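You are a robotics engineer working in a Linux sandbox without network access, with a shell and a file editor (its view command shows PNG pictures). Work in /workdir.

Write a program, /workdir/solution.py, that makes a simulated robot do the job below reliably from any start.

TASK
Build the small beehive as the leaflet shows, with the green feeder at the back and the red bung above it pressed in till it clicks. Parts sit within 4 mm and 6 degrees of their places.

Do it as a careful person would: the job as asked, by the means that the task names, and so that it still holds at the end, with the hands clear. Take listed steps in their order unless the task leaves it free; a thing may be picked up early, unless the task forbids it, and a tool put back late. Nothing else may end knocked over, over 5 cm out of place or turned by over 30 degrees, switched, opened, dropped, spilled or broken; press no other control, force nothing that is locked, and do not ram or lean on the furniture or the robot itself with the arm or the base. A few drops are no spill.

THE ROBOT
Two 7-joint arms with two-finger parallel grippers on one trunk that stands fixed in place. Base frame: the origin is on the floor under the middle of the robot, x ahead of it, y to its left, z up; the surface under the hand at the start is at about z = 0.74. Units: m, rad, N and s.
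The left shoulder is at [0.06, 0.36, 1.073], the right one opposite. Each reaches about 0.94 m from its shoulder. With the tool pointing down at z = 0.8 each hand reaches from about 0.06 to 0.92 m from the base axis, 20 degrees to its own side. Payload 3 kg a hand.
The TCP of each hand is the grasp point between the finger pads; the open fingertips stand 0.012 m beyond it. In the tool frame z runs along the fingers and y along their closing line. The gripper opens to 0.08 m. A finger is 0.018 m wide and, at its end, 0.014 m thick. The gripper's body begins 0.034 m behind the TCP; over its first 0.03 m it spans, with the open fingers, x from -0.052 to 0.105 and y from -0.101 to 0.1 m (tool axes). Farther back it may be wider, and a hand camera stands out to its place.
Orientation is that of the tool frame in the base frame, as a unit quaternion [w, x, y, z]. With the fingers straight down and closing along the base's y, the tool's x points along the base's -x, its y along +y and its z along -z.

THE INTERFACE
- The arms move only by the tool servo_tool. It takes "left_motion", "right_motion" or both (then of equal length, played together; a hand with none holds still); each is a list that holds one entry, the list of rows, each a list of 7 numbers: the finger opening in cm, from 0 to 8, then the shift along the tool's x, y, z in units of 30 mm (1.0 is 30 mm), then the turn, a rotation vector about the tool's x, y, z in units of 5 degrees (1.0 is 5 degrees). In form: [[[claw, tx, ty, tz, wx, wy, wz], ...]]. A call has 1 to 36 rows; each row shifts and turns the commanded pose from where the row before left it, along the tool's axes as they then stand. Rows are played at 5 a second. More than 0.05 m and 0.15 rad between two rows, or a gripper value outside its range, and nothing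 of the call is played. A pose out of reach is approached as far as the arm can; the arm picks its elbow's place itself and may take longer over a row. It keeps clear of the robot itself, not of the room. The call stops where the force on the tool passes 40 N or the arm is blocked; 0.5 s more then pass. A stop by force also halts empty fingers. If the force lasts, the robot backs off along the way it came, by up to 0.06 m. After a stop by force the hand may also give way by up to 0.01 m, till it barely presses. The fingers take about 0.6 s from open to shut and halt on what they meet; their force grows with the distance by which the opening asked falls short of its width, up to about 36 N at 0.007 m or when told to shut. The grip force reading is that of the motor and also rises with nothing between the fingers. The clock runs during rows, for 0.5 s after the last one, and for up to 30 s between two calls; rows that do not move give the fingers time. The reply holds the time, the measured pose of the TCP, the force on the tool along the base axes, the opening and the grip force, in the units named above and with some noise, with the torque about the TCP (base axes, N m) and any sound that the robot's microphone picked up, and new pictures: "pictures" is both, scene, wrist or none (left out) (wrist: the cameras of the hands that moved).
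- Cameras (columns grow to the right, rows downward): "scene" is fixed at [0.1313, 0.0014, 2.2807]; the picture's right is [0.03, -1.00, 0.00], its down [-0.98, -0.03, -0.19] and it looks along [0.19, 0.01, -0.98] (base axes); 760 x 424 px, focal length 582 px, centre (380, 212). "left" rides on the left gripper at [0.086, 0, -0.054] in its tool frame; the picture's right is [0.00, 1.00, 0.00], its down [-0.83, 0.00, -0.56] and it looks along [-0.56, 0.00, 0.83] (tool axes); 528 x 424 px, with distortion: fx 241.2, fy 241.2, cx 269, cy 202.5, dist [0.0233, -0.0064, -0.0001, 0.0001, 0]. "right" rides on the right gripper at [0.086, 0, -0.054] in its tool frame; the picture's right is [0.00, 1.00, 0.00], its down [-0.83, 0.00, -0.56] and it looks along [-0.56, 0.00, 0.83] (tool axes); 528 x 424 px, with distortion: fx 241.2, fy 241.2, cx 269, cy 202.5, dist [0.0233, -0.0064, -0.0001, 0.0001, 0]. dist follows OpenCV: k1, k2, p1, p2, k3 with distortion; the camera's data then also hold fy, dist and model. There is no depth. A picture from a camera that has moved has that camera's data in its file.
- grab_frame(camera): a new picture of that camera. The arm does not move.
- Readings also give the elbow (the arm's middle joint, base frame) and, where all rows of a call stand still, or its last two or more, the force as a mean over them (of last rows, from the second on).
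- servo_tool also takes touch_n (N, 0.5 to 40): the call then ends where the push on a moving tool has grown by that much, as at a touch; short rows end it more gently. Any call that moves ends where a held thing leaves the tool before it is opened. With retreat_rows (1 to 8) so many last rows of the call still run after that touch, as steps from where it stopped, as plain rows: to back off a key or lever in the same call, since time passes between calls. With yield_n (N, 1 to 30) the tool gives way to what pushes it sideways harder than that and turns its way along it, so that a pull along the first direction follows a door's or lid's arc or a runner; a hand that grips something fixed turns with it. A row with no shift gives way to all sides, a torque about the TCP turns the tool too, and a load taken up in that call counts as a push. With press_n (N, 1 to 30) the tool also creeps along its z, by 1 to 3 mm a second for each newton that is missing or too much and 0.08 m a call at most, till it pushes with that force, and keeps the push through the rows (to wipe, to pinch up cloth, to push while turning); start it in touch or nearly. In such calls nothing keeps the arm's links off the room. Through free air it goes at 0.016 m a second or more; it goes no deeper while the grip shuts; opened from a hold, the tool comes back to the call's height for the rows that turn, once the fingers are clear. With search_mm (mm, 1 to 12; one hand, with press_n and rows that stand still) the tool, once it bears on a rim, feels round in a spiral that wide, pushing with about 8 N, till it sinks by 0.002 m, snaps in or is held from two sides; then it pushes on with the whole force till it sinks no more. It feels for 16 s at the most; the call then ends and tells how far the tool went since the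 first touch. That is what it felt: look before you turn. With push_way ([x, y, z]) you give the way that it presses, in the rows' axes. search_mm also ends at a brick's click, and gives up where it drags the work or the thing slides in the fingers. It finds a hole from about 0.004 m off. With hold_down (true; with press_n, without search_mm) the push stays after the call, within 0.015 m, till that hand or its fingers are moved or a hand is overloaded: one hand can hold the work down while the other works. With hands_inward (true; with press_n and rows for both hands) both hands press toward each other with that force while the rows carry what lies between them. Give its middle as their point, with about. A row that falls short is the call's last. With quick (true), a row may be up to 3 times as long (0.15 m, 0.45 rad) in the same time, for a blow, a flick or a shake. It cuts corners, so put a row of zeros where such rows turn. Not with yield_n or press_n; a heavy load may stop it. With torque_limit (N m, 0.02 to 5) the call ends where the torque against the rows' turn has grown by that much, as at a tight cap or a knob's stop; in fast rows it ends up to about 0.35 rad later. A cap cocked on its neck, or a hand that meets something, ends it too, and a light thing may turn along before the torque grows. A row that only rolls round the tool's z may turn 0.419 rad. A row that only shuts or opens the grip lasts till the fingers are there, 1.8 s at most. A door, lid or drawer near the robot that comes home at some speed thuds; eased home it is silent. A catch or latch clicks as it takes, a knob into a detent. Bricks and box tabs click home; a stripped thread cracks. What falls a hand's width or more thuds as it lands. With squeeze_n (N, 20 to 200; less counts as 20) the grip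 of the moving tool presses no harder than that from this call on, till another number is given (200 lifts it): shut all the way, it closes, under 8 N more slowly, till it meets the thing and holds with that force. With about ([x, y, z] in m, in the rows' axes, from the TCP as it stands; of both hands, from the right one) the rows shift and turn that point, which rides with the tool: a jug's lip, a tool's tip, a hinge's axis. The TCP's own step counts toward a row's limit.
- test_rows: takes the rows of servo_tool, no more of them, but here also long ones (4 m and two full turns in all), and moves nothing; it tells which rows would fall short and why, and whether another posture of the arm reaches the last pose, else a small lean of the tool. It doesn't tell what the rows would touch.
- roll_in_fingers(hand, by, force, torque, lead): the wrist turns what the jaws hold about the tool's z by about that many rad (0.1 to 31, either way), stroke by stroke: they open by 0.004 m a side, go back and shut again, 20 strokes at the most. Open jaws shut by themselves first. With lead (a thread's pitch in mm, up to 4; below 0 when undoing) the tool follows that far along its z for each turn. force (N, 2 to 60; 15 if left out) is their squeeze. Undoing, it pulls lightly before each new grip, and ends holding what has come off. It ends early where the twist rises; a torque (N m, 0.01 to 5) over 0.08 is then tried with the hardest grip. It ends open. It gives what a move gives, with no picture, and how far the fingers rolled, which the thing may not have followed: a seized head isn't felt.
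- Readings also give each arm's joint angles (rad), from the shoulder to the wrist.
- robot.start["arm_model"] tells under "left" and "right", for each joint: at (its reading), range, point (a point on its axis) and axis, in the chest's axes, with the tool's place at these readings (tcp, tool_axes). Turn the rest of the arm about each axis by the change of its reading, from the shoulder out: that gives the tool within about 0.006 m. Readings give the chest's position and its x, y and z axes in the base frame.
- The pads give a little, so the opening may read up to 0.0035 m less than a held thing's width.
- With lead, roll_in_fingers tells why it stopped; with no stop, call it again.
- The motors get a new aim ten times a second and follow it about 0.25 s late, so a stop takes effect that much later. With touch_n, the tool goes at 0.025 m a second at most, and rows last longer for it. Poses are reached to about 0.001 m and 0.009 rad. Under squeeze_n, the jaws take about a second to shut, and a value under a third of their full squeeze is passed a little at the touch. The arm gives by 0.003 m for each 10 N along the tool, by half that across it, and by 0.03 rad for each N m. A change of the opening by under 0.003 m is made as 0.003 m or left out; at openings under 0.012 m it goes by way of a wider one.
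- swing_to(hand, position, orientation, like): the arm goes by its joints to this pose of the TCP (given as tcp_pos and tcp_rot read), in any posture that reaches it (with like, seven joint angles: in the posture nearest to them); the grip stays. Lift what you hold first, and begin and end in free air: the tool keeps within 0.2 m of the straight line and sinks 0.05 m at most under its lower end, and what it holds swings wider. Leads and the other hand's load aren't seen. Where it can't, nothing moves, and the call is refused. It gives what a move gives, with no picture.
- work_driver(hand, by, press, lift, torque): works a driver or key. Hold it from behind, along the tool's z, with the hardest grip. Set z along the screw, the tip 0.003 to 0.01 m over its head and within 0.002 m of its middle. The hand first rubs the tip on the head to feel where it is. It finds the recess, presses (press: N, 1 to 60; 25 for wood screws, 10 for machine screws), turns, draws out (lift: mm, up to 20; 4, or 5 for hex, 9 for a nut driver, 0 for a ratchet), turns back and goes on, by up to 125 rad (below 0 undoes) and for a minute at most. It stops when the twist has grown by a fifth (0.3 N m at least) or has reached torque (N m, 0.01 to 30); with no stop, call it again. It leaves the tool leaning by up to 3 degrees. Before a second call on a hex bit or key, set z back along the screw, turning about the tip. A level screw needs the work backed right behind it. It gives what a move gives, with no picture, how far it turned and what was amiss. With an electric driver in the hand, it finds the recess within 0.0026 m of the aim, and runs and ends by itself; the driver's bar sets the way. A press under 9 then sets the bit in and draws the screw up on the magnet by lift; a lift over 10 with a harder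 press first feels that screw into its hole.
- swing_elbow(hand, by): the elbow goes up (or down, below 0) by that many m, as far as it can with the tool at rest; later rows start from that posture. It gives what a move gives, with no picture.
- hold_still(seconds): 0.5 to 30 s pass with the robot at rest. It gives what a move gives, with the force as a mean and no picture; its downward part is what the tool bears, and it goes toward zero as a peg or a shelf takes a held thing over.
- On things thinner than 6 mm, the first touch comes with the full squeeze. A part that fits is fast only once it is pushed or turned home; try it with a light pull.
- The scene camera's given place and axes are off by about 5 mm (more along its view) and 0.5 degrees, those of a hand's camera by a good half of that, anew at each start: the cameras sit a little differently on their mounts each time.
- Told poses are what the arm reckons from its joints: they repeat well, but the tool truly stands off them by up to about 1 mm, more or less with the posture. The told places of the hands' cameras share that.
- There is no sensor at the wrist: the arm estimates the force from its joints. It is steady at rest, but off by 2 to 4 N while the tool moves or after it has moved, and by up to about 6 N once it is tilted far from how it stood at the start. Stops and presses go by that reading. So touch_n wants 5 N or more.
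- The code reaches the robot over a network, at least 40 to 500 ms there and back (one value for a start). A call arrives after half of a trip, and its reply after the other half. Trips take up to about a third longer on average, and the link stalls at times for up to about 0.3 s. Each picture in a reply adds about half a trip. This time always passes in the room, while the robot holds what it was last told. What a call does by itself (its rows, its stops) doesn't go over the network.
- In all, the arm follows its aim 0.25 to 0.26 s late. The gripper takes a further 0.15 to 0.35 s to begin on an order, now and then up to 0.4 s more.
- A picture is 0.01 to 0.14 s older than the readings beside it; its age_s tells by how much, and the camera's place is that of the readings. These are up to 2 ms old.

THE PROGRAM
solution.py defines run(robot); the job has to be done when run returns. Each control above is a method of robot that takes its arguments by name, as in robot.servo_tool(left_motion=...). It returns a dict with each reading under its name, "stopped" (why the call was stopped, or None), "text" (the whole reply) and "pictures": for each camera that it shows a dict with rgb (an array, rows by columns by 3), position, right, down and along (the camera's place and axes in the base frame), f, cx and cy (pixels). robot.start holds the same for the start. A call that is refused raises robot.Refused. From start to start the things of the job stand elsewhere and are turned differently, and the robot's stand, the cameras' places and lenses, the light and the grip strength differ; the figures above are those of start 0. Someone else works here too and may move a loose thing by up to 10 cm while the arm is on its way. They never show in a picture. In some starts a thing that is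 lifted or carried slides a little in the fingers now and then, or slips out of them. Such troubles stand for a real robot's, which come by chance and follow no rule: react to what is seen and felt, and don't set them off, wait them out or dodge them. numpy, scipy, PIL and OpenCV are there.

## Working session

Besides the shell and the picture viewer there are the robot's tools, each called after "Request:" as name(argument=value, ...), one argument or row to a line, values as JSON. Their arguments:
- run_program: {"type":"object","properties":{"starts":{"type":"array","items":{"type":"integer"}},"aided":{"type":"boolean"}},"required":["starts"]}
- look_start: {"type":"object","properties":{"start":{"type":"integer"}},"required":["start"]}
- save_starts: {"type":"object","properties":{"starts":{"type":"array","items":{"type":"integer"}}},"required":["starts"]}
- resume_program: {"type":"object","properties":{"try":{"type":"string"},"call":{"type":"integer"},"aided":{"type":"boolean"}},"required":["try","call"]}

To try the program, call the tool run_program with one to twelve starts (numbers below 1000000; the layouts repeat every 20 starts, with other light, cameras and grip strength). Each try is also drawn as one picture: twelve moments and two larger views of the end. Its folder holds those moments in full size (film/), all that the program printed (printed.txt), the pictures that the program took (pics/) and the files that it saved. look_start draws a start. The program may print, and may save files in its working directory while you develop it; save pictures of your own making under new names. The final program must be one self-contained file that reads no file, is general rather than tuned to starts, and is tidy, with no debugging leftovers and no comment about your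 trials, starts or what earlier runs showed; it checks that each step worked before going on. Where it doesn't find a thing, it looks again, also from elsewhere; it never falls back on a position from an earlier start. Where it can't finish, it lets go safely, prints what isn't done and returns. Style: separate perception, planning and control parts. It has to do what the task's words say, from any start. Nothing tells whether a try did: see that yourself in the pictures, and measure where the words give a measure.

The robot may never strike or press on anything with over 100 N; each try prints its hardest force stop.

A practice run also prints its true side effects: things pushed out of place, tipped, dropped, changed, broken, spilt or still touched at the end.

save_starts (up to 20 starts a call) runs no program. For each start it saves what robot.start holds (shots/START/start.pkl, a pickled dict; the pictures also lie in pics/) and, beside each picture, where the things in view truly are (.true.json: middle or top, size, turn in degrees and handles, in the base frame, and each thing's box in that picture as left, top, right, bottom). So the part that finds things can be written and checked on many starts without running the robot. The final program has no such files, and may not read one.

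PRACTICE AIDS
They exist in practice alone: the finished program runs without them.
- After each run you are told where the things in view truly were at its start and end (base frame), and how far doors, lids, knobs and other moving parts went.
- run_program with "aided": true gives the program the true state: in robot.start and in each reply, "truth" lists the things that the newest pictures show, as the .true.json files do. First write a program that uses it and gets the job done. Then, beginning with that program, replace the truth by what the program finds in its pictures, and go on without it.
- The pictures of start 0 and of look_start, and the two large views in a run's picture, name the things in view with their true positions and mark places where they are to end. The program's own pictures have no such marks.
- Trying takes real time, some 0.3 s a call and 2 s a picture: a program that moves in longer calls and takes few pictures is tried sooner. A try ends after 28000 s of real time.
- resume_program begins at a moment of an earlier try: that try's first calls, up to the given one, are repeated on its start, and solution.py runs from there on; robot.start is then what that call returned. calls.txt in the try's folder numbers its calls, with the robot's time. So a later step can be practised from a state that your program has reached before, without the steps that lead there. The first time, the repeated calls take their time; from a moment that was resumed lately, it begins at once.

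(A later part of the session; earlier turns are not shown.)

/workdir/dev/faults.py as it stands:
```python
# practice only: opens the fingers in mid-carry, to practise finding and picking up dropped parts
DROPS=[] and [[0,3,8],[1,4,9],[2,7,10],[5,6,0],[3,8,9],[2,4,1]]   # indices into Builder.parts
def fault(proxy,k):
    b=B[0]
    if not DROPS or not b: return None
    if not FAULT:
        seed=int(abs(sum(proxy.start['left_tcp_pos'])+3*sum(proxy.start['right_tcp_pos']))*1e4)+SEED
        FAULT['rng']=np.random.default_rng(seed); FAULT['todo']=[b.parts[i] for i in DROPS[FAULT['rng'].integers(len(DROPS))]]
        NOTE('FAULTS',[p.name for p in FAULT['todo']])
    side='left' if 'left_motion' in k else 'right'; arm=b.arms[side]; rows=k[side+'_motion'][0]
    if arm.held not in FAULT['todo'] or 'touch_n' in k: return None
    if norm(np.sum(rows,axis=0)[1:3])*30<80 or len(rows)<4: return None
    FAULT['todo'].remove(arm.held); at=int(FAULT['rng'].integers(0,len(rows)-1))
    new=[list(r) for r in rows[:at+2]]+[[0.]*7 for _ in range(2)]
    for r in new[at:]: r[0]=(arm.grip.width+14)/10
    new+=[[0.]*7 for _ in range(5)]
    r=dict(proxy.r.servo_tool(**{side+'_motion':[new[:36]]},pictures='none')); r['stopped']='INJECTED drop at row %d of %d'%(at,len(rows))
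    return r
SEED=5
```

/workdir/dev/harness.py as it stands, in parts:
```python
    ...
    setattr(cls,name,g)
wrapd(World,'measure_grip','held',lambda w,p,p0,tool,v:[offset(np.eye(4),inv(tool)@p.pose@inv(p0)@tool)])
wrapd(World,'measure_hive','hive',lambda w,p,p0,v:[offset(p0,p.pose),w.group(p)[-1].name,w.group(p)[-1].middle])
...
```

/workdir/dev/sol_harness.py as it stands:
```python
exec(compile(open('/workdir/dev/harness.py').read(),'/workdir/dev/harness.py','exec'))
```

Request:
run_program(
  starts=[307,309,312,313,314,315,318,319],
)

```text
start 307: the program ran to its end; ended at 953 s after 498 calls; force stops 7, the hardest at 43 N; side effects: none; picture: runs/040_start307/film.png
truly, at the start (base frame, m): hive floor middle [0.537, -0.002, 0.767], turned -87.0 degrees; entrance block middle [0.439, 0.398, 0.748], turned -96.0 degrees; hive body middle [0.795, 0.126, 0.796], turned 158.0 degrees; comb frame middle [0.408, 0.269, 0.793], turned -2.0 degrees; comb frame middle [0.407, 0.235, 0.793], turned -2.0 degrees; comb frame middle [0.405, 0.167, 0.793], turned -2.0 degrees; comb frame middle [0.404, 0.133, 0.793], turned -2.0 degrees; frame feeder middle [0.406, 0.201, 0.793], turned -2.0 degrees; crown board middle [0.411, -0.233, 0.751], turned 2.0 degrees; queen cage middle [0.519, -0.445, 0.767], turned -27.0 degrees; hive roof middle [0.611, -0.279, 0.782], turned -4.0 degrees; feed bung middle [0.446, -0.447, 0.75], turned 163.0 degrees; frame stand middle [0.406, 0.201, 0.789], turned -2.0 degrees; cage block middle [0.47, -0.375, 0.755], turned -90.0 degrees
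truly, at the end (base frame, m): hive floor middle [0.538, -0.002, 0.767], turned -87.0 degrees; entrance block middle [0.461, -0.006, 0.776], turned -87.0 degrees; hive body middle [0.557, 0.0, 0.84], turned 93.0 degrees; comb frame middle [0.557, -0.001, 0.844], turned -87.0 degrees; crown board middle [0.558, 0.0, 0.901], turned -87.0 degrees; queen cage middle [0.519, -0.445, 0.767], turned -27.0 degrees; hive roof middle [0.611, -0.279, 0.782], turned -4.0 degrees; feed bung middle [0.629, -0.026, 0.905], turned -171.0 degrees; cage block middle [0.47, -0.375, 0.755], turned -90.0 degrees
Trouble: the bung cannot be seated as it is held.
Trouble: the bung slipped out of the fingers.
Trouble: the bung did not click.
Trouble: the bung did not click.
Trouble: the bung did not click.
Trouble: the bung did not click.
Trouble: the bung did not click.
Trouble: the bung did not click.
Trouble: the bung did not click.
Trouble: the bung did not click.
Stopped: gave up on the bung. Not done: bung, queen cage, roof.

start 309: the program ran to its end; ended at 781 s after 359 calls; force stops 0; side effects: none; picture: runs/040_start309/film.png
truly, at the start (base frame, m): hive floor middle [0.585, 0.166, 0.767], turned -89.0 degrees; entrance block middle [0.552, 0.614, 0.748], turned 15.0 degrees; hive body middle [0.692, 0.422, 0.796], turned 153.0 degrees; comb frame middle [0.43, 0.468, 0.793], turned -3.0 degrees; comb frame middle [0.428, 0.434, 0.793], turned -3.0 degrees; comb frame middle [0.424, 0.367, 0.793], turned -3.0 degrees; comb frame middle [0.422, 0.333, 0.793], turned -3.0 degrees; frame feeder middle [0.426, 0.4, 0.793], turned -3.0 degrees; crown board middle [0.436, -0.052, 0.751], turned 1.0 degrees; queen cage middle [0.392, -0.25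, 0.767], turned 136.0 degrees; hive roof middle [0.635, -0.112, 0.782], turned -4.0 degrees; feed bung middle [0.362, -0.327, 0.75], turned -70.0 degrees; frame stand middle [0.426, 0.4, 0.789], turned -3.0 degrees; cage block middle [0.47, -0.225, 0.755], turned -90.0 degrees; leaflet middle [0.86, -0.14, 0.873], turned -92.0 degrees
truly, at the end (base frame, m): hive floor middle [0.585, 0.166, 0.767], turned -89.0 degrees; entrance block middle [0.508, 0.163, 0.776], turned -89.0 degrees; hive body middle [0.602, 0.166, 0.84], turned -89.0 degrees; hive roof middle [0.603, 0.166, 0.924], turned 92.0 degrees; frame stand middle [0.426, 0.4, 0.789], turned -3.0 degrees
The hive is built.

start 312: the program ran to its end; ended at 1117 s after 500 calls; force stops 1, the hardest at 41 N; side effects: none; picture: runs/040_start312/film.png
truly, at the start (base frame, m): hive floor middle [0.696, 0.113, 0.767], turned 90.0 degrees; entrance block middle [0.681, 0.533, 0.748], turned -127.0 degrees; hive body middle [0.838, 0.357, 0.796], turned 102.0 degrees; comb frame middle [0.558, 0.385, 0.793], turned 9.0 degrees; comb frame middle [0.563, 0.351, 0.793], turned 9.0 degrees; comb frame middle [0.573, 0.284, 0.793], turned 9.0 degrees; comb frame middle [0.578, 0.25, 0.793], turned 9.0 degrees; frame feeder middle [0.568, 0.317, 0.793], turned 9.0 degrees; crown board middle [0.504, -0.103, 0.751], turned 6.0 degrees; queen cage middle [0.496, -0.359, 0.767], turned 81.0 degrees; hive roof middle [0.697, -0.106, 0.782], turned -3.0 degrees; feed bung middle [0.457, -0.258, 0.75], turned -1.0 degrees; cage block middle [0.57, -0.275, 0.755], turned -90.0 degrees; frame stand middle [0.568, 0.317, 0.789], turned 9.0 degrees; leaflet middle [0.965,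 -0.261, 0.873], turned -79.0 degrees
truly, at the end (base frame, m): hive floor middle [0.696, 0.113, 0.767], turned 90.0 degrees; hive body middle [0.678, 0.112, 0.84], turned 90.0 degrees; hive roof middle [0.678, 0.112, 0.924], turned -90.0 degrees
Trouble: could not take the crown board: the fingers closed to 0 mm.
Trouble: the bung slipped out of the fingers.
Trouble: the bung did not click.
Trouble: the bung did not click.
The hive is built.

start 313: the program ran to its end; ended at 747 s after 410 calls; force stops 0; side effects: none; picture: runs/040_start313/film.png
truly, at the start (base frame, m): hive floor middle [0.644, 0.206, 0.767], turned -90.0 degrees; entrance block middle [0.447, 0.565, 0.748], turned -5.0 degrees; hive body middle [0.723, 0.468, 0.796], turned -150.0 degrees; comb frame middle [0.493, 0.492, 0.793], turned -15.0 degrees; comb frame middle [0.484, 0.459, 0.793], turned -15.0 degrees; comb frame middle [0.465, 0.394, 0.793], turned -15.0 degrees; comb frame middle [0.456, 0.361, 0.793], turned -15.0 degrees; frame feeder middle [0.475, 0.426, 0.793], turned -15.0 degrees; crown board middle [0.465, 0.008, 0.751], turned 8.0 degrees; queen cage middle [0.66, -0.207, 0.767], turned 39.0 degrees; hive roof middle [0.667, -0.02, 0.782], turned 3.0 degrees; feed bung middle [0.437, -0.173, 0.75], turned -104.0 degrees; cage block middle [0.52, -0.175, 0.755], turned -90.0 degrees; frame stand middle [0.475, 0.426, 0.789], turned -15.0 degrees
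truly, at the end (base frame, m): hive floor middle [0.644, 0.206, 0.767], turned -90.0 degrees; entrance block middle [0.568, 0.206, 0.776], turned -90.0 degrees; hive body middle [0.663, 0.206, 0.84], turned -90.0 degrees; hive roof middle [0.664, 0.205, 0.924], turned 90.0 degrees; frame stand middle [0.475, 0.427, 0.789], turned -15.0 degrees
Trouble: could not take the roof: the fingers closed to 0 mm.
The hive is built.

start 314: the program ran to its end; ended at 698 s after 378 calls; force stops 0; side effects: none; picture: runs/040_start314/film.png
truly, at the start (base frame, m): hive floor middle [0.541, 0.19, 0.767], turned -95.0 degrees; entrance block middle [0.737, 0.608, 0.748], turned 16.0 degrees; hive body middle [0.637, 0.41, 0.796], turned 5.0 degrees; comb frame middle [0.454, 0.463, 0.793], turned 0.0 degrees; comb frame middle [0.454, 0.429, 0.793], turned 0.0 degrees; comb frame middle [0.455, 0.361, 0.793], turned 0.0 degrees; comb frame middle [0.455, 0.327, 0.793], turned 0.0 degrees; frame feeder middle [0.455, 0.395, 0.793], turned 0.0 degrees; crown board middle [0.472, -0.015, 0.751], turned 0.0 degrees; queen cage middle [0.554, -0.188, 0.767], turned -8.0 degrees; hive roof middle [0.716, -0.117, 0.782], turned -2.0 degrees; feed bung middle [0.456, -0.198, 0.75], turned 166.0 degrees; frame stand middle [0.455, 0.395, 0.789], turned 0.0 degrees; cage block middle [0.55, -0.226, 0.755], turned -75.0 degrees; leaflet middle [0.949, -0.05, 0.873], turned -87.0 degrees
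truly, at the end (base frame, m): hive floor middle [0.541, 0.19, 0.767], turned -95.0 degrees; entrance block middle [0.464, 0.197, 0.776], turned -95.0 degrees; hive body middle [0.558, 0.189, 0.84], turned 85.0 degrees; hive roof middle [0.557, 0.188, 0.924], turned -95.0 degrees; frame stand middle [0.455, 0.395, 0.789], turned 0.0 degrees
Trouble: could not take the roof: the hand met something on its way.
The hive is built.

start 315: the program ran to its end; ended at 693 s after 378 calls; force stops 0; side effects: none; picture: runs/040_start315/film.png
truly, at the start (base frame, m): hive floor middle [0.63, 0.005, 0.767], turned 82.0 degrees; entrance block middle [0.536, 0.379, 0.748], turned 8.0 degrees; hive body middle [0.665, 0.22, 0.796], turned 0.0 degrees; comb frame middle [0.455, 0.292, 0.793], turned 6.0 degrees; comb frame middle [0.459, 0.258, 0.793], turned 6.0 degrees; comb frame middle [0.466, 0.191, 0.793], turned 6.0 degrees; comb frame middle [0.47, 0.157, 0.793], turned 6.0 degrees; frame feeder middle [0.462, 0.225, 0.793], turned 6.0 degrees; crown board middle [0.464, -0.223, 0.751], turned -2.0 degrees; queen cage middle [0.459, 0.039, 0.767], turned 141.0 degrees; hive roof middle [0.654, -0.264, 0.782], turned 3.0 degrees; feed bung middle [0.45, -0.424, 0.75], turned -128.0 degrees; frame stand middle [0.462, 0.225, 0.789], turned 6.0 degrees
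truly, at the end (base frame, m): hive floor middle [0.63, 0.005, 0.767], turned 82.0 degrees; hive body middle [0.613, 0.007, 0.84], turned 82.0 degrees; hive roof middle [0.615, 0.007, 0.924], turned -98.0 degrees; cage block middle [0.52, -0.375, 0.755], turned -90.0 degrees
Trouble: could not take the crown board: the fingers closed to 0 mm.
The hive is built.

start 318: the program ran to its end; ended at 686 s after 370 calls; force stops 0; side effects: none; picture: runs/040_start318/film.png
truly, at the start (base frame, m): hive floor middle [0.683, 0.057, 0.767], turned 91.0 degrees; entrance block middle [0.533, 0.491, 0.748], turned 134.0 degrees; hive body middle [0.761, 0.313, 0.796], turned -177.0 degrees; comb frame middle [0.517, 0.346, 0.793], turned 7.0 degrees; comb frame middle [0.522, 0.312, 0.793], turned 7.0 degrees; comb frame middle [0.53, 0.245, 0.793], turned 7.0 degrees; comb frame middle [0.535, 0.211, 0.793], turned 7.0 degrees; frame feeder middle [0.526, 0.279, 0.793], turned 7.0 degrees; crown board middle [0.551, -0.177, 0.751], turned 0.0 degrees; queen cage middle [0.64, -0.431, 0.767], turned 4.0 degrees; hive roof middle [0.756, -0.309, 0.782], turned 92.0 degrees; feed bung middle [0.498, -0.362, 0.75], turned -94.0 degrees; frame stand middle [0.526, 0.279, 0.789], turned 7.0 degrees; cage block middle [0.57, -0.325, 0.755], turned -90.0 degrees
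truly, at the end (base frame, m): hive floor middle [0.684, 0.057, 0.767], turned 91.0 degrees; hive body middle [0.665, 0.057, 0.84], turned -89.0 degrees; hive roof middle [0.666, 0.057, 0.924], turned 91.0 degrees
The hive is built.

start 319: the program ran to its end; ended at 760 s after 372 calls; force stops 0; side effects: none; picture: runs/040_start319/film.png
truly, at the start (base frame, m): hive floor middle [0.587, 0.083, 0.767], turned -89.0 degrees; entrance block middle [0.71, 0.486, 0.748], turned -43.0 degrees; hive body middle [0.711, 0.309, 0.796], turned -6.0 degrees; comb frame middle [0.477, 0.386, 0.793], turned -5.0 degrees; comb frame middle [0.474, 0.352, 0.793], turned -5.0 degrees; comb frame middle [0.468, 0.285, 0.793], turned -5.0 degrees; comb frame middle [0.465, 0.251, 0.793], turned -5.0 degrees; frame feeder middle [0.471, 0.319, 0.793], turned -5.0 degrees; crown board middle [0.464, -0.122, 0.751], turned -10.0 degrees; queen cage middle [0.397, -0.329, 0.767], turned -88.0 degrees; hive roof middle [0.675, -0.172, 0.782], turned 2.0 degrees; feed bung middle [0.53, -0.379, 0.75], turned -178.0 degrees; frame stand middle [0.471, 0.319, 0.789], turned -5.0 degrees; cage block middle [0.52, -0.275, 0.755], turned -90.0 degrees; leaflet middle [0.903, -0.201, 0.873], turned -85.0 degrees
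truly, at the end (base frame, m): hive floor middle [0.587, 0.083, 0.767], turned -89.0 degrees; entrance block middle [0.51, 0.083, 0.776], turned -89.0 degrees; hive body middle [0.605, 0.084, 0.84], turned 91.0 degrees; hive roof middle [0.606, 0.084, 0.924], turned -89.0 degrees; frame stand middle [0.471, 0.321, 0.789], turned -5.0 degrees
Trouble: the comb frame slipped out of the fingers.
The hive is built.
```

```bash
cd /workdir/runs; ls 040_start307; ls 040_start307/pics | grep png | sed -n '45,200p' | tr '\n' ' '; cat 040_start307/printed.txt | head -3; sed -n 290,345p 040_start307/calls.txt | tr '\n' ';'
```

```text
calls.txt
film
film.png
pics
printed.txt
solution.py
184_left.png 188_left.png 194_left.png 195_right.png 197_left.png 205_left.png 211_left.png 214_left.png 220_left.png 221_right.png 224_left.png 231_left.png 238_left.png 241_left.png 246_left.png 248_right.png 252_right.png 255_right.png 263_right.png 266_left.png 272_right.png 275_left.png 278_right.png 284_right.png 285_left.png 288_right.png 296_right.png 304_right.png 307_right.png 309_right.png 312_right.png 320_right.png 325_right.png 328_right.png 333_right.png 335_left.png 352_right.png 353_left.png 356_right.png 359_right.png 361_right.png 379_right.png 381_left.png 384_right.png 386_right.png 389_right.png 407_right.png 409_left.png 412_right.png 415_right.png 417_right.png 434_right.png 437_left.png 440_right.png 442_right.png 444_right.png 462_right.png 464_left.png 467_right.png 469_right.png 471_right.png 489_right.png 491_left.png 494_right.png 496_right.png 498_right.png 516_right.png 518_left.png 521_right.png 523_right.png 525_right.png 543_right.png 545_left.png Trouble: the bung cannot be seated as it is held.
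Trouble: the bung slipped out of the fingers.
Trouble: the bung did not click.
290 555.5 s servo_tool;291 557.6 s servo_tool;292 559.0 s servo_tool;293 559.1 s grab_frame;294 562.2 s servo_tool;295 562.3 s grab_frame;296 565.4 s servo_tool;297 566.8 s servo_tool;298 568.6 s servo_tool;299 569.8 s servo_tool;300 571.1 s servo_tool;301 572.3 s servo_tool;302 573.5 s servo_tool;303 574.7 s servo_tool;304 575.9 s servo_tool;305 577.1 s servo_tool;306 578.4 s servo_tool;307 579.6 s servo_tool;308 580.8 s servo_tool;309 583.8 s servo_tool;310 585.2 s servo_tool;311 585.3 s grab_frame;312 585.5 s grab_frame;313 590.1 s servo_tool;314 594.3 s servo_tool;315 594.4 s grab_frame;316 597.5 s servo_tool;317 597.6 s grab_frame;318 602.1 s servo_tool;319 602.3 s grab_frame;320 612.2 s servo_tool;321 613.4 s servo_tool;322 615.2 s servo_tool;323 616.4 s servo_tool;324 617.7 s servo_tool;325 618.9 s servo_tool;326 620.1 s servo_tool;327 621.3 s servo_tool;328 622.5 s servo_tool;329 623.7 s servo_tool;330 625.0 s servo_tool;331 626.2 s servo_tool;332 627.4 s servo_tool;333 628.3 s servo_tool;334 630.5 s servo_tool;335 631.9 s servo_tool;336 632.0 s grab_frame;337 635.1 s servo_tool;338 635.2 s grab_frame;339 639.9 s servo_tool;340 644.1 s servo_tool;341 644.2 s grab_frame;342 648.4 s servo_tool;343 648.5 s grab_frame;344 652.6 s servo_tool;345 653.8 s swing_elbow;
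```

View /workdir/runs/040_start307/film.png

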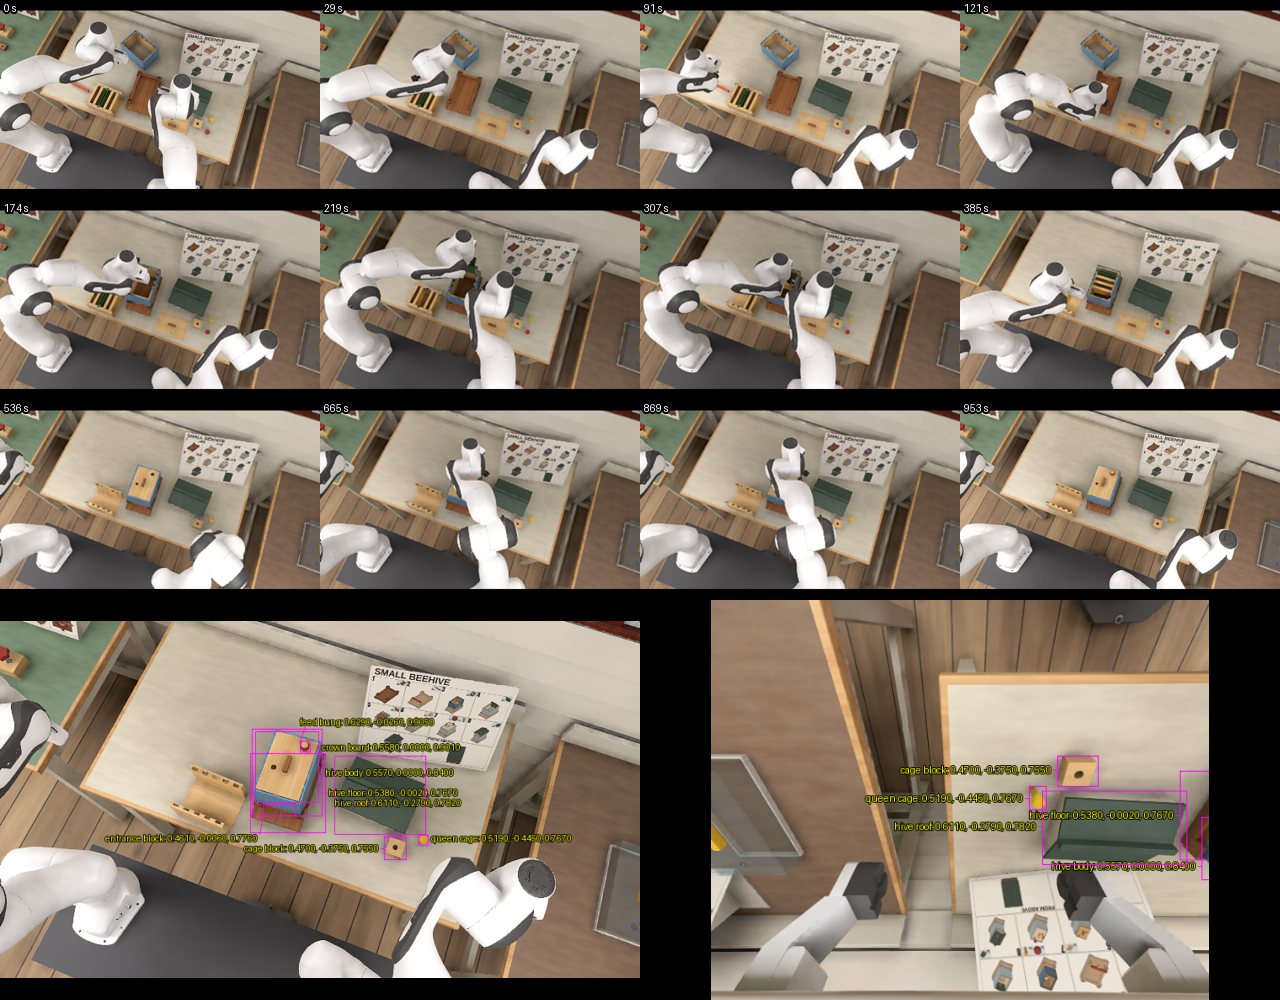

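```bash
cd /workdir/runs; python - <<'E'
import cv2,numpy as np
ims=[]
for n in ['288_right','296_right','304_right','307_right','312_right','320_right','325_right','328_right','333_right','352_right','353_left','361_right']:
    im=cv2.imread('040_start307/pics/%s.png'%n); cv2.putText(im,n,(5,20),0,.7,(0,255,255),2); ims.append(cv2.resize(im,None,fx=.85,fy=.85))
cv2.imwrite('/workdir/v/a.png',np.vstack([np.hstack(ims[i:i+4]) for i in (0,4,8)]))
E
grep -n grab_frame 040_start307/calls.txt | sed -n '48,66p' | tr '\n' ';'; cat ../dev/t_press.py | head -30; cat ../dev/resume_bung.py
```

```text
179:179 344.0 s grab_frame;182:182 350.9 s grab_frame;188:188 358.2 s grab_frame;189:189 358.4 s grab_frame;191:191 362.9 s grab_frame;198:198 375.7 s grab_frame;204:204 389.1 s grab_frame;207:207 395.4 s grab_frame;212:212 401.1 s grab_frame;214:214 404.4 s grab_frame;217:217 413.3 s grab_frame;220:220 420.5 s grab_frame;227:227 432.2 s grab_frame;230:230 437.3 s grab_frame;236:236 452.5 s grab_frame;238:238 455.7 s grab_frame;241:241 459.1 s grab_frame;247:247 466.2 s grab_frame;248:248 466.4 s grab_frame;import pickle,glob,re,numpy as np
from scipy.spatial.transform import Rotation as R
for run in sorted(glob.glob('/workdir/runs/0[123]*')):
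    try: H={h[0]:h[2] for h in pickle.load(open(run+'/hist.pkl','rb'))}; L=open(run+'/log.txt').read()
    except Exception: continue
    for m in re.finditer(r'(?m)^ *(\d+) +\d+ +stop (\w+).*snap',L):
        n,h=int(m[1]),m[2]; r=H[n-1]
        if r[h+'_gripper_width']>.003: continue
        q=r[h+'_tcp_rot']; z=R.from_quat([*q[1:],q[0]]).as_matrix()[:,2]
        T=lambda k:[t for t in H.get(k,{}).get('truth',[]) if t['name']=='feed bung']
        t0=T(n-1); t1=T(n+7)
        print(run[-12:].split('/')[-1],'lean %2.0f F %4.1f'%(np.degrees(np.arccos(-z[2])),r[h+'_contact_force'][2]),t0 and t0[0].get('tilt'),t1 and t1[0].get('tilt'),t0 and (np.array(r[h+'_tcp_pos'][:2])+z[:2]*.012-t0[0]['centre'][:2]).round(3)*1000,end=' | ')
def _run(robot):
    d=pickle.load(open('/workdir/runs/021_start116/d/268_landed.pkl','rb'))
    robot.start=dict(robot.r.hold_still(seconds=0.5)); robot.start['arm_model']=pickle.load(open('/workdir/shots/0/start.pkl','rb'))['arm_model']
    b=Builder(robot); w=b.world; pool=[t for g in b.groups for t in g]
    for n,p,c in d['things']:
        t=next(t for t in pool if t.name==n); pool.remove(t); t.pose=p; w.things.append(t)
    for t,(n,p,c) in zip(w.things,d['things']): t.carrier=c and next(x for x in w.things if x.name==c)
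    for s,v in zip(('right','left'),d['views']): b.arms[s].camera.white=v['white']; b.arms[s].camera.mount=inv(v['told'])@v['pose']
    part=w.things[d['i']]; side,tool=b.planner.pressing(part); arm=b.arms[side]; arm.opening=0
    def show(tag):
        t=[t for t in arm.reading['truth'] if t['name']=='feed bung'][0]; _print(tag,t['centre'],t.get('tilt'),arm.pose[:3,3],round(arm.force_down),arm.clicked)
    top=apply(part.home,np.array([0,0,part.shape.high[2]])); _print(side,180-slant(tool),tool[:3,0])
    V=open('/workdir/dev/variant').read().split()
    if V[0]!='plan': tool=tool_pose(top,float(V[0]),float(V[1]))@shift(-8*np.sign(float(V[1])),0,-12); _print(arm.reach.column_strain(tool,130))
    b.go(arm,raised(tool,25)); arm.feel(raised(tool,-3),force=6); show('touch')
    arm.press_home(); show('pressed'); arm.move(raised(tool,40),stride=5); show('end')
```

View /workdir/v/a.png

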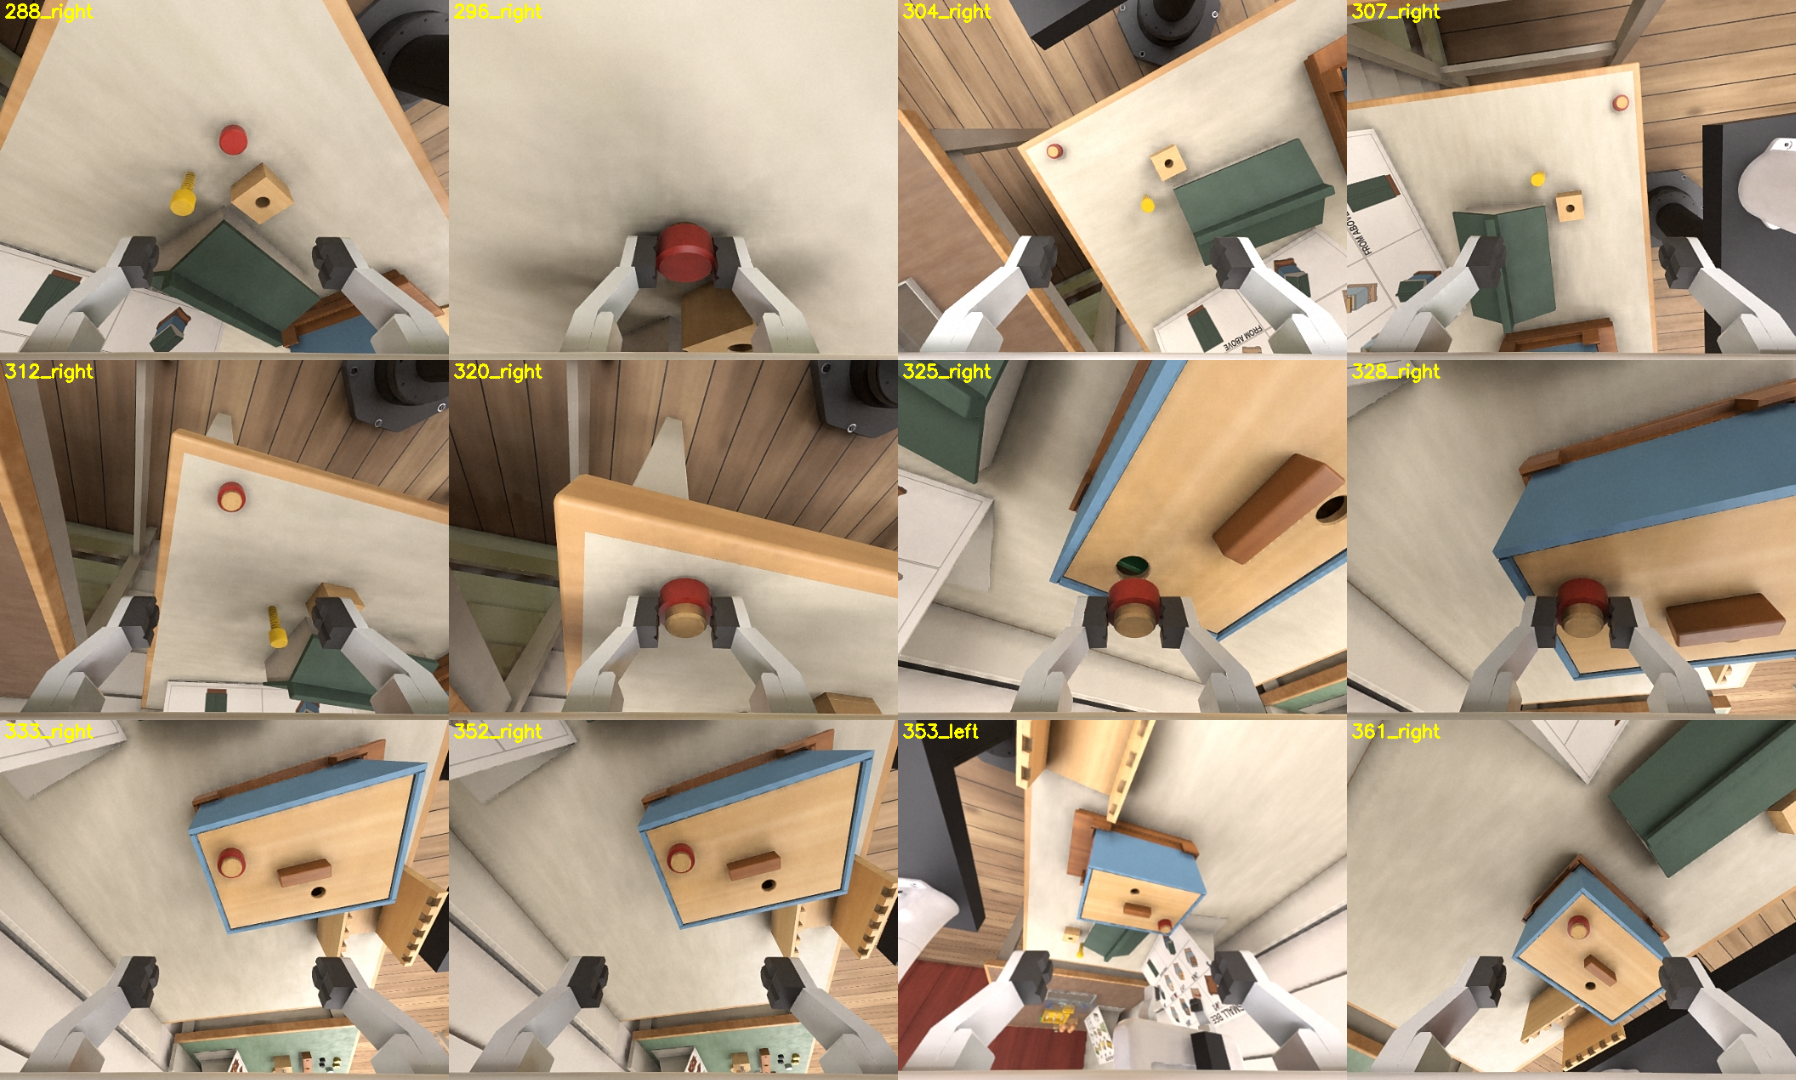

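```bash
cd /workdir/runs; L=$(ls 040_start312/pics | grep png | sed 's/.png//'); echo $L | cut -d' ' -f66-112; python - <<'E'
import cv2,numpy as np,glob,os
F=sorted(glob.glob('040_start312/pics/*.png'))[-46:-14]
ims=[]
for f in F:
    im=cv2.imread(f); cv2.putText(im,os.path.basename(f)[:-4],(5,30),0,1,(0,255,255),2); ims.append(cv2.resize(im,None,fx=.46,fy=.46,interpolation=cv2.INTER_AREA))
cv2.imwrite('/workdir/v/a.png',np.vstack([np.hstack(ims[i:i+8]) for i in range(0,32,8)]))
E
grep -n "def bung_shape" -A8 ../dev/src/b_shapes.py;grep -n "def cage_shape" -A8 ../dev/src/b_shapes.py; grep -n "def board_shape" -A14 ../dev/src/b_shapes.py; sed -n '/def locate_fallen/,$p' ../dev/src/c_perception.py
```

```text
281_left 287_left 295_left 297_right 303_left 307_right 311_left 316_left 317_right 322_right 329_right 339_right 343_right 348_right 351_left 353_left 355_left 357_left 359_left 361_left 368_right 372_right 376_right 380_right 384_right 389_right 393_right 401_right 408_right 411_right 417_right 419_left 436_left 438_right 441_left 443_left 446_left 462_left 464_right 468_left 470_left 472_left 488_left 490_right 494_right 501_right 507_right
91:def bung_shape():
92-    return Shape([cone(9.8, 9.8, 0, 6, "cork"), cone(14, 14, 6, 18.4, "crimson"),
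93-                  cone(14, 12, 18.4, 20.2, "crimson")], period=0)
94-
95-
96-def roof_shape():
97-    return Shape([box(-7.7, 7.7, -115.5, 115.5, 62, 81.8, "slate"),
98-                  prism([(-80, 0), (80, 0), (80, 36), (0, 61.6), (-80, 36)], 1, -110, 110, "white"),
99-                  *(prism([(0, 67.6), (s * 87, 39.5), (s * 87, 33.8), (0, 61.9)],
86:def cage_shape():
87-    return Shape([cone(4, 6.6, 0, 3, "yellow"), cone(6.6, 6.6, 3, 40.8, "yellow"),
88-                  cone(11.6, 11.6, 40.8, 55.6, "yellow")], period=0)
89-
90-
91-def bung_shape():
92-    return Shape([cone(9.8, 9.8, 0, 6, "cork"), cone(14, 14, 6, 18.4, "crimson"),
93-                  cone(14, 12, 18.4, 20.2, "crimson")], period=0)
94-
79:def board_shape():
80-    return Shape([box(-64.7, 64.7, -94.3, 94.3, 0, 5.6, "pine"),
81-                  box(-6.6, 6.6, -24.6, 24.6, 5.6, 22.4, "brown"),
82-                  cone(10.3, 10.3, 4, 5.62, "hole", *FEED_HOLE),
83-                  cone(7.5, 7.5, 4, 5.62, "hole", *CAGE_HOLE)], period=360)
84-
85-
86-def cage_shape():
87-    return Shape([cone(4, 6.6, 0, 3, "yellow"), cone(6.6, 6.6, 3, 40.8, "yellow"),
88-                  cone(11.6, 11.6, 40.8, 55.6, "yellow")], period=0)
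89-
90-
91-def bung_shape():
92-    return Shape([cone(9.8, 9.8, 0, 6, "cork"), cone(14, 14, 6, 18.4, "crimson"),
93-                  cone(14, 12, 18.4, 20.2, "crimson")], period=0)
    def locate_fallen(self, part, views, radius, seats):
        """Finds a part that may be in one of the seats or lie any way round; True if it is seen."""
        before, area = part.pose, self._area(part, radius)
        upright = Thing(part.name, part.shape, shift(z=self.table))
        half_turn = about(shift(*part.shape.middle), turn(z=180))
        others = [move @ upright.pose @ way for _, move in search([upright], views, area)
                  for way in (np.eye(4), half_turn)[:1 + (part.shape.period == 360)]]
        clues = Unexplained(part.shape, views, self.all_but([part]))
        for spot in clues.spots(area, self.table, self.on_table):
            poses = clues.poses(spot, self.table)
            others += poses[:5] + [poses[0] @ about(shift(*part.shape.middle), turn(*rotation))
                                   for rotation in ((90, 0, 0), (-90, 0, 0), *180 * np.eye(3))]
        shown = self.measure_landed(part, views, seats, others)
        if shown < self.FOUND:
            part.pose = before
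        elif norm(offset(part.pose, self.levelled(part.pose))) < 4:
            part.pose = self.levelled(part.pose)
        return shown >= self.FOUND
```

View /workdir/v/a.png

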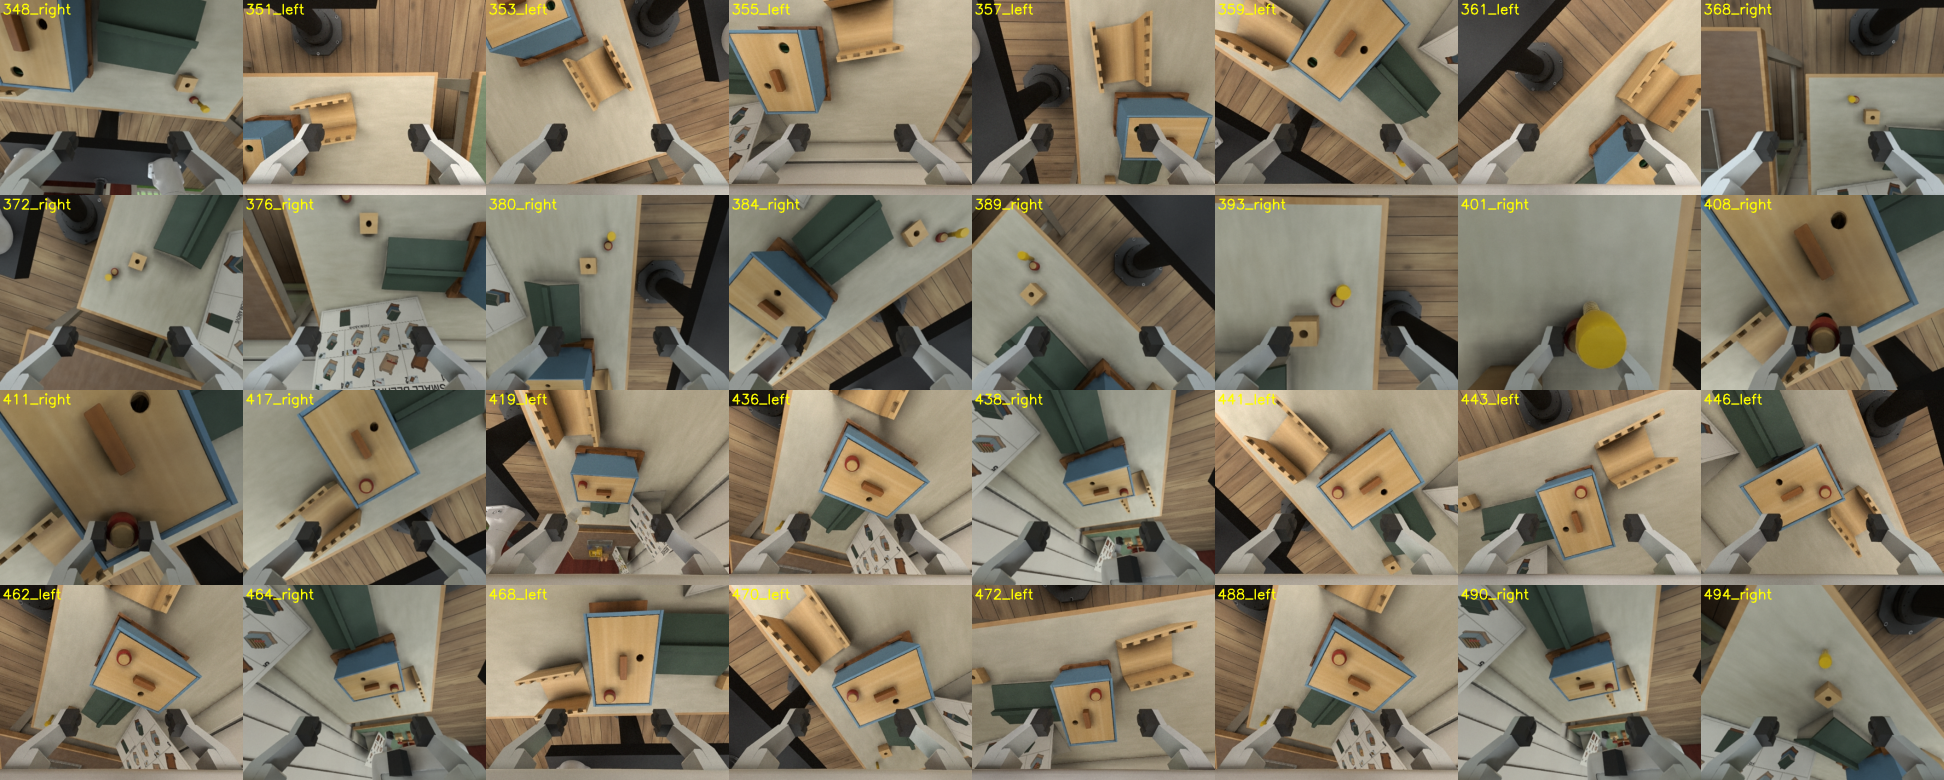

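```bash
cd /workdir/dev; cp sol_harness.py ../solution.py; sed -n 246,275p ../runs/040_start307/calls.txt | tr '\n' ';'
```

```text
246 466.1 s servo_tool;247 466.2 s grab_frame;248 466.4 s grab_frame;249 470.9 s servo_tool;250 474.5 s servo_tool;251 474.6 s grab_frame;252 475.9 s servo_tool;253 476.7 s servo_tool;254 481.7 s servo_tool;255 483.6 s servo_tool;256 485.1 s servo_tool;257 485.9 s servo_tool;258 486.0 s grab_frame;259 488.1 s servo_tool;260 492.4 s servo_tool;261 493.4 s servo_tool;262 495.4 s servo_tool;263 498.4 s servo_tool;264 500.2 s servo_tool;265 503.7 s servo_tool;266 503.8 s grab_frame;267 508.7 s servo_tool;268 508.8 s grab_frame;269 512.1 s servo_tool;270 512.2 s grab_frame;271 521.3 s servo_tool;272 524.9 s servo_tool;273 525.0 s grab_frame;274 526.4 s servo_tool;275 527.2 s servo_tool;
```

Request:
run_program(
  starts=[307,312],
  aided=true,
)

```text
start 307: the program crashed; ended at 139 s after 60 calls; force stops 0; side effects: none; picture: runs/041_start307/film.png
truly, at the start (base frame, m): hive floor middle [0.537, -0.002, 0.767], turned -87.0 degrees; entrance block middle [0.439, 0.398, 0.748], turned -96.0 degrees; hive body middle [0.795, 0.126, 0.796], turned 158.0 degrees; comb frame middle [0.408, 0.269, 0.793], turned -2.0 degrees; comb frame middle [0.407, 0.235, 0.793], turned -2.0 degrees; comb frame middle [0.405, 0.167, 0.793], turned -2.0 degrees; comb frame middle [0.404, 0.133, 0.793], turned -2.0 degrees; frame feeder middle [0.406, 0.201, 0.793], turned -2.0 degrees; crown board middle [0.411, -0.233, 0.751], turned 2.0 degrees; queen cage middle [0.519, -0.445, 0.767], turned -27.0 degrees; hive roof middle [0.611, -0.279, 0.782], turned -4.0 degrees; feed bung middle [0.446, -0.447, 0.75],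 turned 163.0 degrees; frame stand middle [0.406, 0.201, 0.789], turned -2.0 degrees; cage block middle [0.47, -0.375, 0.755], turned -90.0 degrees
truly, at the end (base frame, m): hive floor middle [0.537, -0.002, 0.767], turned -87.0 degrees; entrance block middle [0.439, 0.398, 0.748], turned -96.0 degrees; hive body middle [0.795, 0.126, 0.796], turned 158.0 degrees; comb frame middle [0.408, 0.269, 0.793], turned -2.0 degrees; comb frame middle [0.407, 0.235, 0.793], turned -2.0 degrees; comb frame middle [0.405, 0.167, 0.793], turned -2.0 degrees; comb frame middle [0.404, 0.133, 0.793], turned -2.0 degrees; frame feeder middle [0.406, 0.201, 0.793], turned -2.0 degrees; crown board middle [0.411, -0.233, 0.751], turned 2.0 degrees; queen cage middle [0.519, -0.445, 0.767], turned -27.0 degrees; hive roof middle [0.611, -0.279, 0.782], turned -4.0 degrees; feed bung middle [0.446, -0.447, 0.75], turned 163.0 degrees; cage block middle [0.47, -0.375, 0.755], turned -90.0 degrees
Traceback (most recent call last):
  File "/workdir/dev/harness.py", line 61, in run
    try: _run(p)
         ~~~~^^^
  File "/workdir/dev/src/f_job.py", line 462, in run
    builder.build()
    ~~~~~~~~~~~~~^^
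  File "/workdir/dev/src/f_job.py", line 31, in build
    self.persist(part, self.install)
    ~~~~~~~~~~~~^^^^^^^^^^^^^^^^^^^^
  File "/workdir/dev/src/f_job.py", line 41, in persist
    return step(part)
  File "/workdir/dev/harness.py", line 80, in g
    return f(b,part,*a,**k)
  File "/workdir/dev/src/f_job.py", line 440, in install
    self.seat(arm, part)
    ~~~~~~~~~^^^^^^^^^^^
  File "/workdir/dev/src/f_job.py", line 394, in seat
    placing = self.line_up(arm, part, height, slips, turns)
  File "/workdir/dev/src/f_job.py", line 378, in line_up
    if self.world.measure_grip(part, arm.pose, [view], slips, turns) < 0.4:
       ~~~~~~~~~~~~~~~~~~~~~~~^^^^^^^^^^^^^^^^^^^^^^^^^^^^^^^^^^^^^^
  File "/workdir/dev/harness.py", line 43, in g
    NOTE(tag,part.name,r,*what(w,part,p0,*a),'%.1fs'%(time.process_time()-t)); dump(tag,w,views,i=w.things.index(part),before=before,tool=a[0] if tag=='held' else None,args=a[1:] if tag=='fallen' else None); return r
                          ~~~~^^^^^^^^^^^^^^
TypeError: <lambda>() takes 5 positional arguments but 7 were given

start 312: the program crashed; ended at 154 s after 58 calls; force stops 0; side effects: none; picture: runs/041_start312/film.png
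truly, at the start (base frame, m): hive floor middle [0.696, 0.113, 0.767], turned 90.0 degrees; entrance block middle [0.681, 0.533, 0.748], turned -127.0 degrees; hive body middle [0.838, 0.357, 0.796], turned 102.0 degrees; comb frame middle [0.558, 0.385, 0.793], turned 9.0 degrees; comb frame middle [0.563, 0.351, 0.793], turned 9.0 degrees; comb frame middle [0.573, 0.284, 0.793], turned 9.0 degrees; comb frame middle [0.578, 0.25, 0.793], turned 9.0 degrees; frame feeder middle [0.568, 0.317, 0.793], turned 9.0 degrees; crown board middle [0.504, -0.103, 0.751], turned 6.0 degrees; queen cage middle [0.496, -0.359, 0.767], turned 81.0 degrees; hive roof middle [0.697, -0.106, 0.782], turned -3.0 degrees; feed bung middle [0.457, -0.258, 0.75], turned -1.0 degrees; cage block middle [0.57, -0.275, 0.755], turned -90.0 degrees; frame stand middle [0.568, 0.317, 0.789], turned 9.0 degrees; leaflet middle [0.965, -0.261, 0.873], turned -79.0 degrees
truly, at the end (base frame, m): hive floor middle [0.696, 0.113, 0.767], turned 90.0 degrees; entrance block middle [0.682, 0.533, 0.748], turned -127.0 degrees; hive body middle [0.838, 0.357, 0.796], turned 102.0 degrees; comb frame middle [0.558, 0.385, 0.793], turned 9.0 degrees; comb frame middle [0.563, 0.351, 0.793], turned 9.0 degrees; comb frame middle [0.573, 0.284, 0.793], turned 9.0 degrees; comb frame middle [0.578, 0.25, 0.793], turned 9.0 degrees; frame feeder middle [0.568, 0.317, 0.793], turned 9.0 degrees; crown board middle [0.504, -0.103, 0.751], turned 6.0 degrees; queen cage middle [0.496, -0.359, 0.767], turned 81.0 degrees; hive roof middle [0.697, -0.106, 0.782], turned -3.0 degrees; feed bung middle [0.457, -0.258, 0.75], turned -1.0 degrees
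Traceback (most recent call last):
  File "/workdir/dev/harness.py", line 61, in run
    try: _run(p)
         ~~~~^^^
  File "/workdir/dev/src/f_job.py", line 462, in run
    builder.build()
    ~~~~~~~~~~~~~^^
  File "/workdir/dev/src/f_job.py", line 31, in build
    self.persist(part, self.install)
    ~~~~~~~~~~~~^^^^^^^^^^^^^^^^^^^^
  File "/workdir/dev/src/f_job.py", line 41, in persist
    return step(part)
  File "/workdir/dev/harness.py", line 80, in g
    return f(b,part,*a,**k)
  File "/workdir/dev/src/f_job.py", line 440, in install
    self.seat(arm, part)
    ~~~~~~~~~^^^^^^^^^^^
  File "/workdir/dev/src/f_job.py", line 394, in seat
    placing = self.line_up(arm, part, height, slips, turns)
  File "/workdir/dev/src/f_job.py", line 378, in line_up
    if self.world.measure_grip(part, arm.pose, [view], slips, turns) < 0.4:
       ~~~~~~~~~~~~~~~~~~~~~~~^^^^^^^^^^^^^^^^^^^^^^^^^^^^^^^^^^^^^^
  File "/workdir/dev/harness.py", line 43, in g
    NOTE(tag,part.name,r,*what(w,part,p0,*a),'%.1fs'%(time.process_time()-t)); dump(tag,w,views,i=w.things.index(part),before=before,tool=a[0] if tag=='held' else None,args=a[1:] if tag=='fallen' else None); return r
                          ~~~~^^^^^^^^^^^^^^
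TypeError: <lambda>() takes 5 positional arguments but 7 were given
```

```bash
cd /workdir/dev; sed -i "s/lambda w,p,p0,tool,v:\[offset/lambda w,p,p0,tool,v,*a:[offset/" harness.py; grep -c "tool,v,\*a" harness.py
```

```text
1
```

Request:
run_program(
  starts=[307,312],
  aided=true,
)

```text
start 307: the program ran to its end; ended at 732 s after 388 calls; force stops 0; side effects: none; picture: runs/042_start307/film.png
truly, at the start (base frame, m): hive floor middle [0.537, -0.002, 0.767], turned -87.0 degrees; entrance block middle [0.439, 0.398, 0.748], turned -96.0 degrees; hive body middle [0.795, 0.126, 0.796], turned 158.0 degrees; comb frame middle [0.408, 0.269, 0.793], turned -2.0 degrees; comb frame middle [0.407, 0.235, 0.793], turned -2.0 degrees; comb frame middle [0.405, 0.167, 0.793], turned -2.0 degrees; comb frame middle [0.404, 0.133, 0.793], turned -2.0 degrees; frame feeder middle [0.406, 0.201, 0.793], turned -2.0 degrees; crown board middle [0.411, -0.233, 0.751], turned 2.0 degrees; queen cage middle [0.519, -0.445, 0.767], turned -27.0 degrees; hive roof middle [0.611, -0.279, 0.782], turned -4.0 degrees; feed bung middle [0.446, -0.447, 0.75], turned 163.0 degrees; frame stand middle [0.406, 0.201, 0.789], turned -2.0 degrees; cage block middle [0.47, -0.375, 0.755], turned -90.0 degrees
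truly, at the end (base frame, m): hive floor middle [0.538, -0.002, 0.767], turned -87.0 degrees; entrance block middle [0.461, -0.006, 0.776], turned -87.0 degrees; hive body middle [0.555, -0.001, 0.84], turned 93.0 degrees; hive roof middle [0.555, -0.001, 0.924], turned -88.0 degrees; cage block middle [0.47, -0.375, 0.755], turned -90.0 degrees
Trouble: the comb frame slipped out of the fingers.
Trouble: the comb frame slipped out of the fingers.
The hive is built.

start 312: the program ran to its end; ended at 838 s after 379 calls; force stops 0; side effects: none; picture: runs/042_start312/film.png
truly, at the start (base frame, m): hive floor middle [0.696, 0.113, 0.767], turned 90.0 degrees; entrance block middle [0.681, 0.533, 0.748], turned -127.0 degrees; hive body middle [0.838, 0.357, 0.796], turned 102.0 degrees; comb frame middle [0.558, 0.385, 0.793], turned 9.0 degrees; comb frame middle [0.563, 0.351, 0.793], turned 9.0 degrees; comb frame middle [0.573, 0.284, 0.793], turned 9.0 degrees; comb frame middle [0.578, 0.25, 0.793], turned 9.0 degrees; frame feeder middle [0.568, 0.317, 0.793], turned 9.0 degrees; crown board middle [0.504, -0.103, 0.751], turned 6.0 degrees; queen cage middle [0.496, -0.359, 0.767], turned 81.0 degrees; hive roof middle [0.697, -0.106, 0.782], turned -3.0 degrees; feed bung middle [0.457, -0.258, 0.75], turned -1.0 degrees; cage block middle [0.57, -0.275, 0.755], turned -90.0 degrees; frame stand middle [0.568, 0.317, 0.789], turned 9.0 degrees; leaflet middle [0.965, -0.261, 0.873], turned -79.0 degrees
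truly, at the end (base frame, m): hive floor middle [0.696, 0.113, 0.767], turned 90.0 degrees; hive body middle [0.678, 0.112, 0.84], turned 90.0 degrees; hive roof middle [0.678, 0.112, 0.924], turned -89.0 degrees
Trouble: the comb frame slipped out of the fingers.
The hive is built.
```

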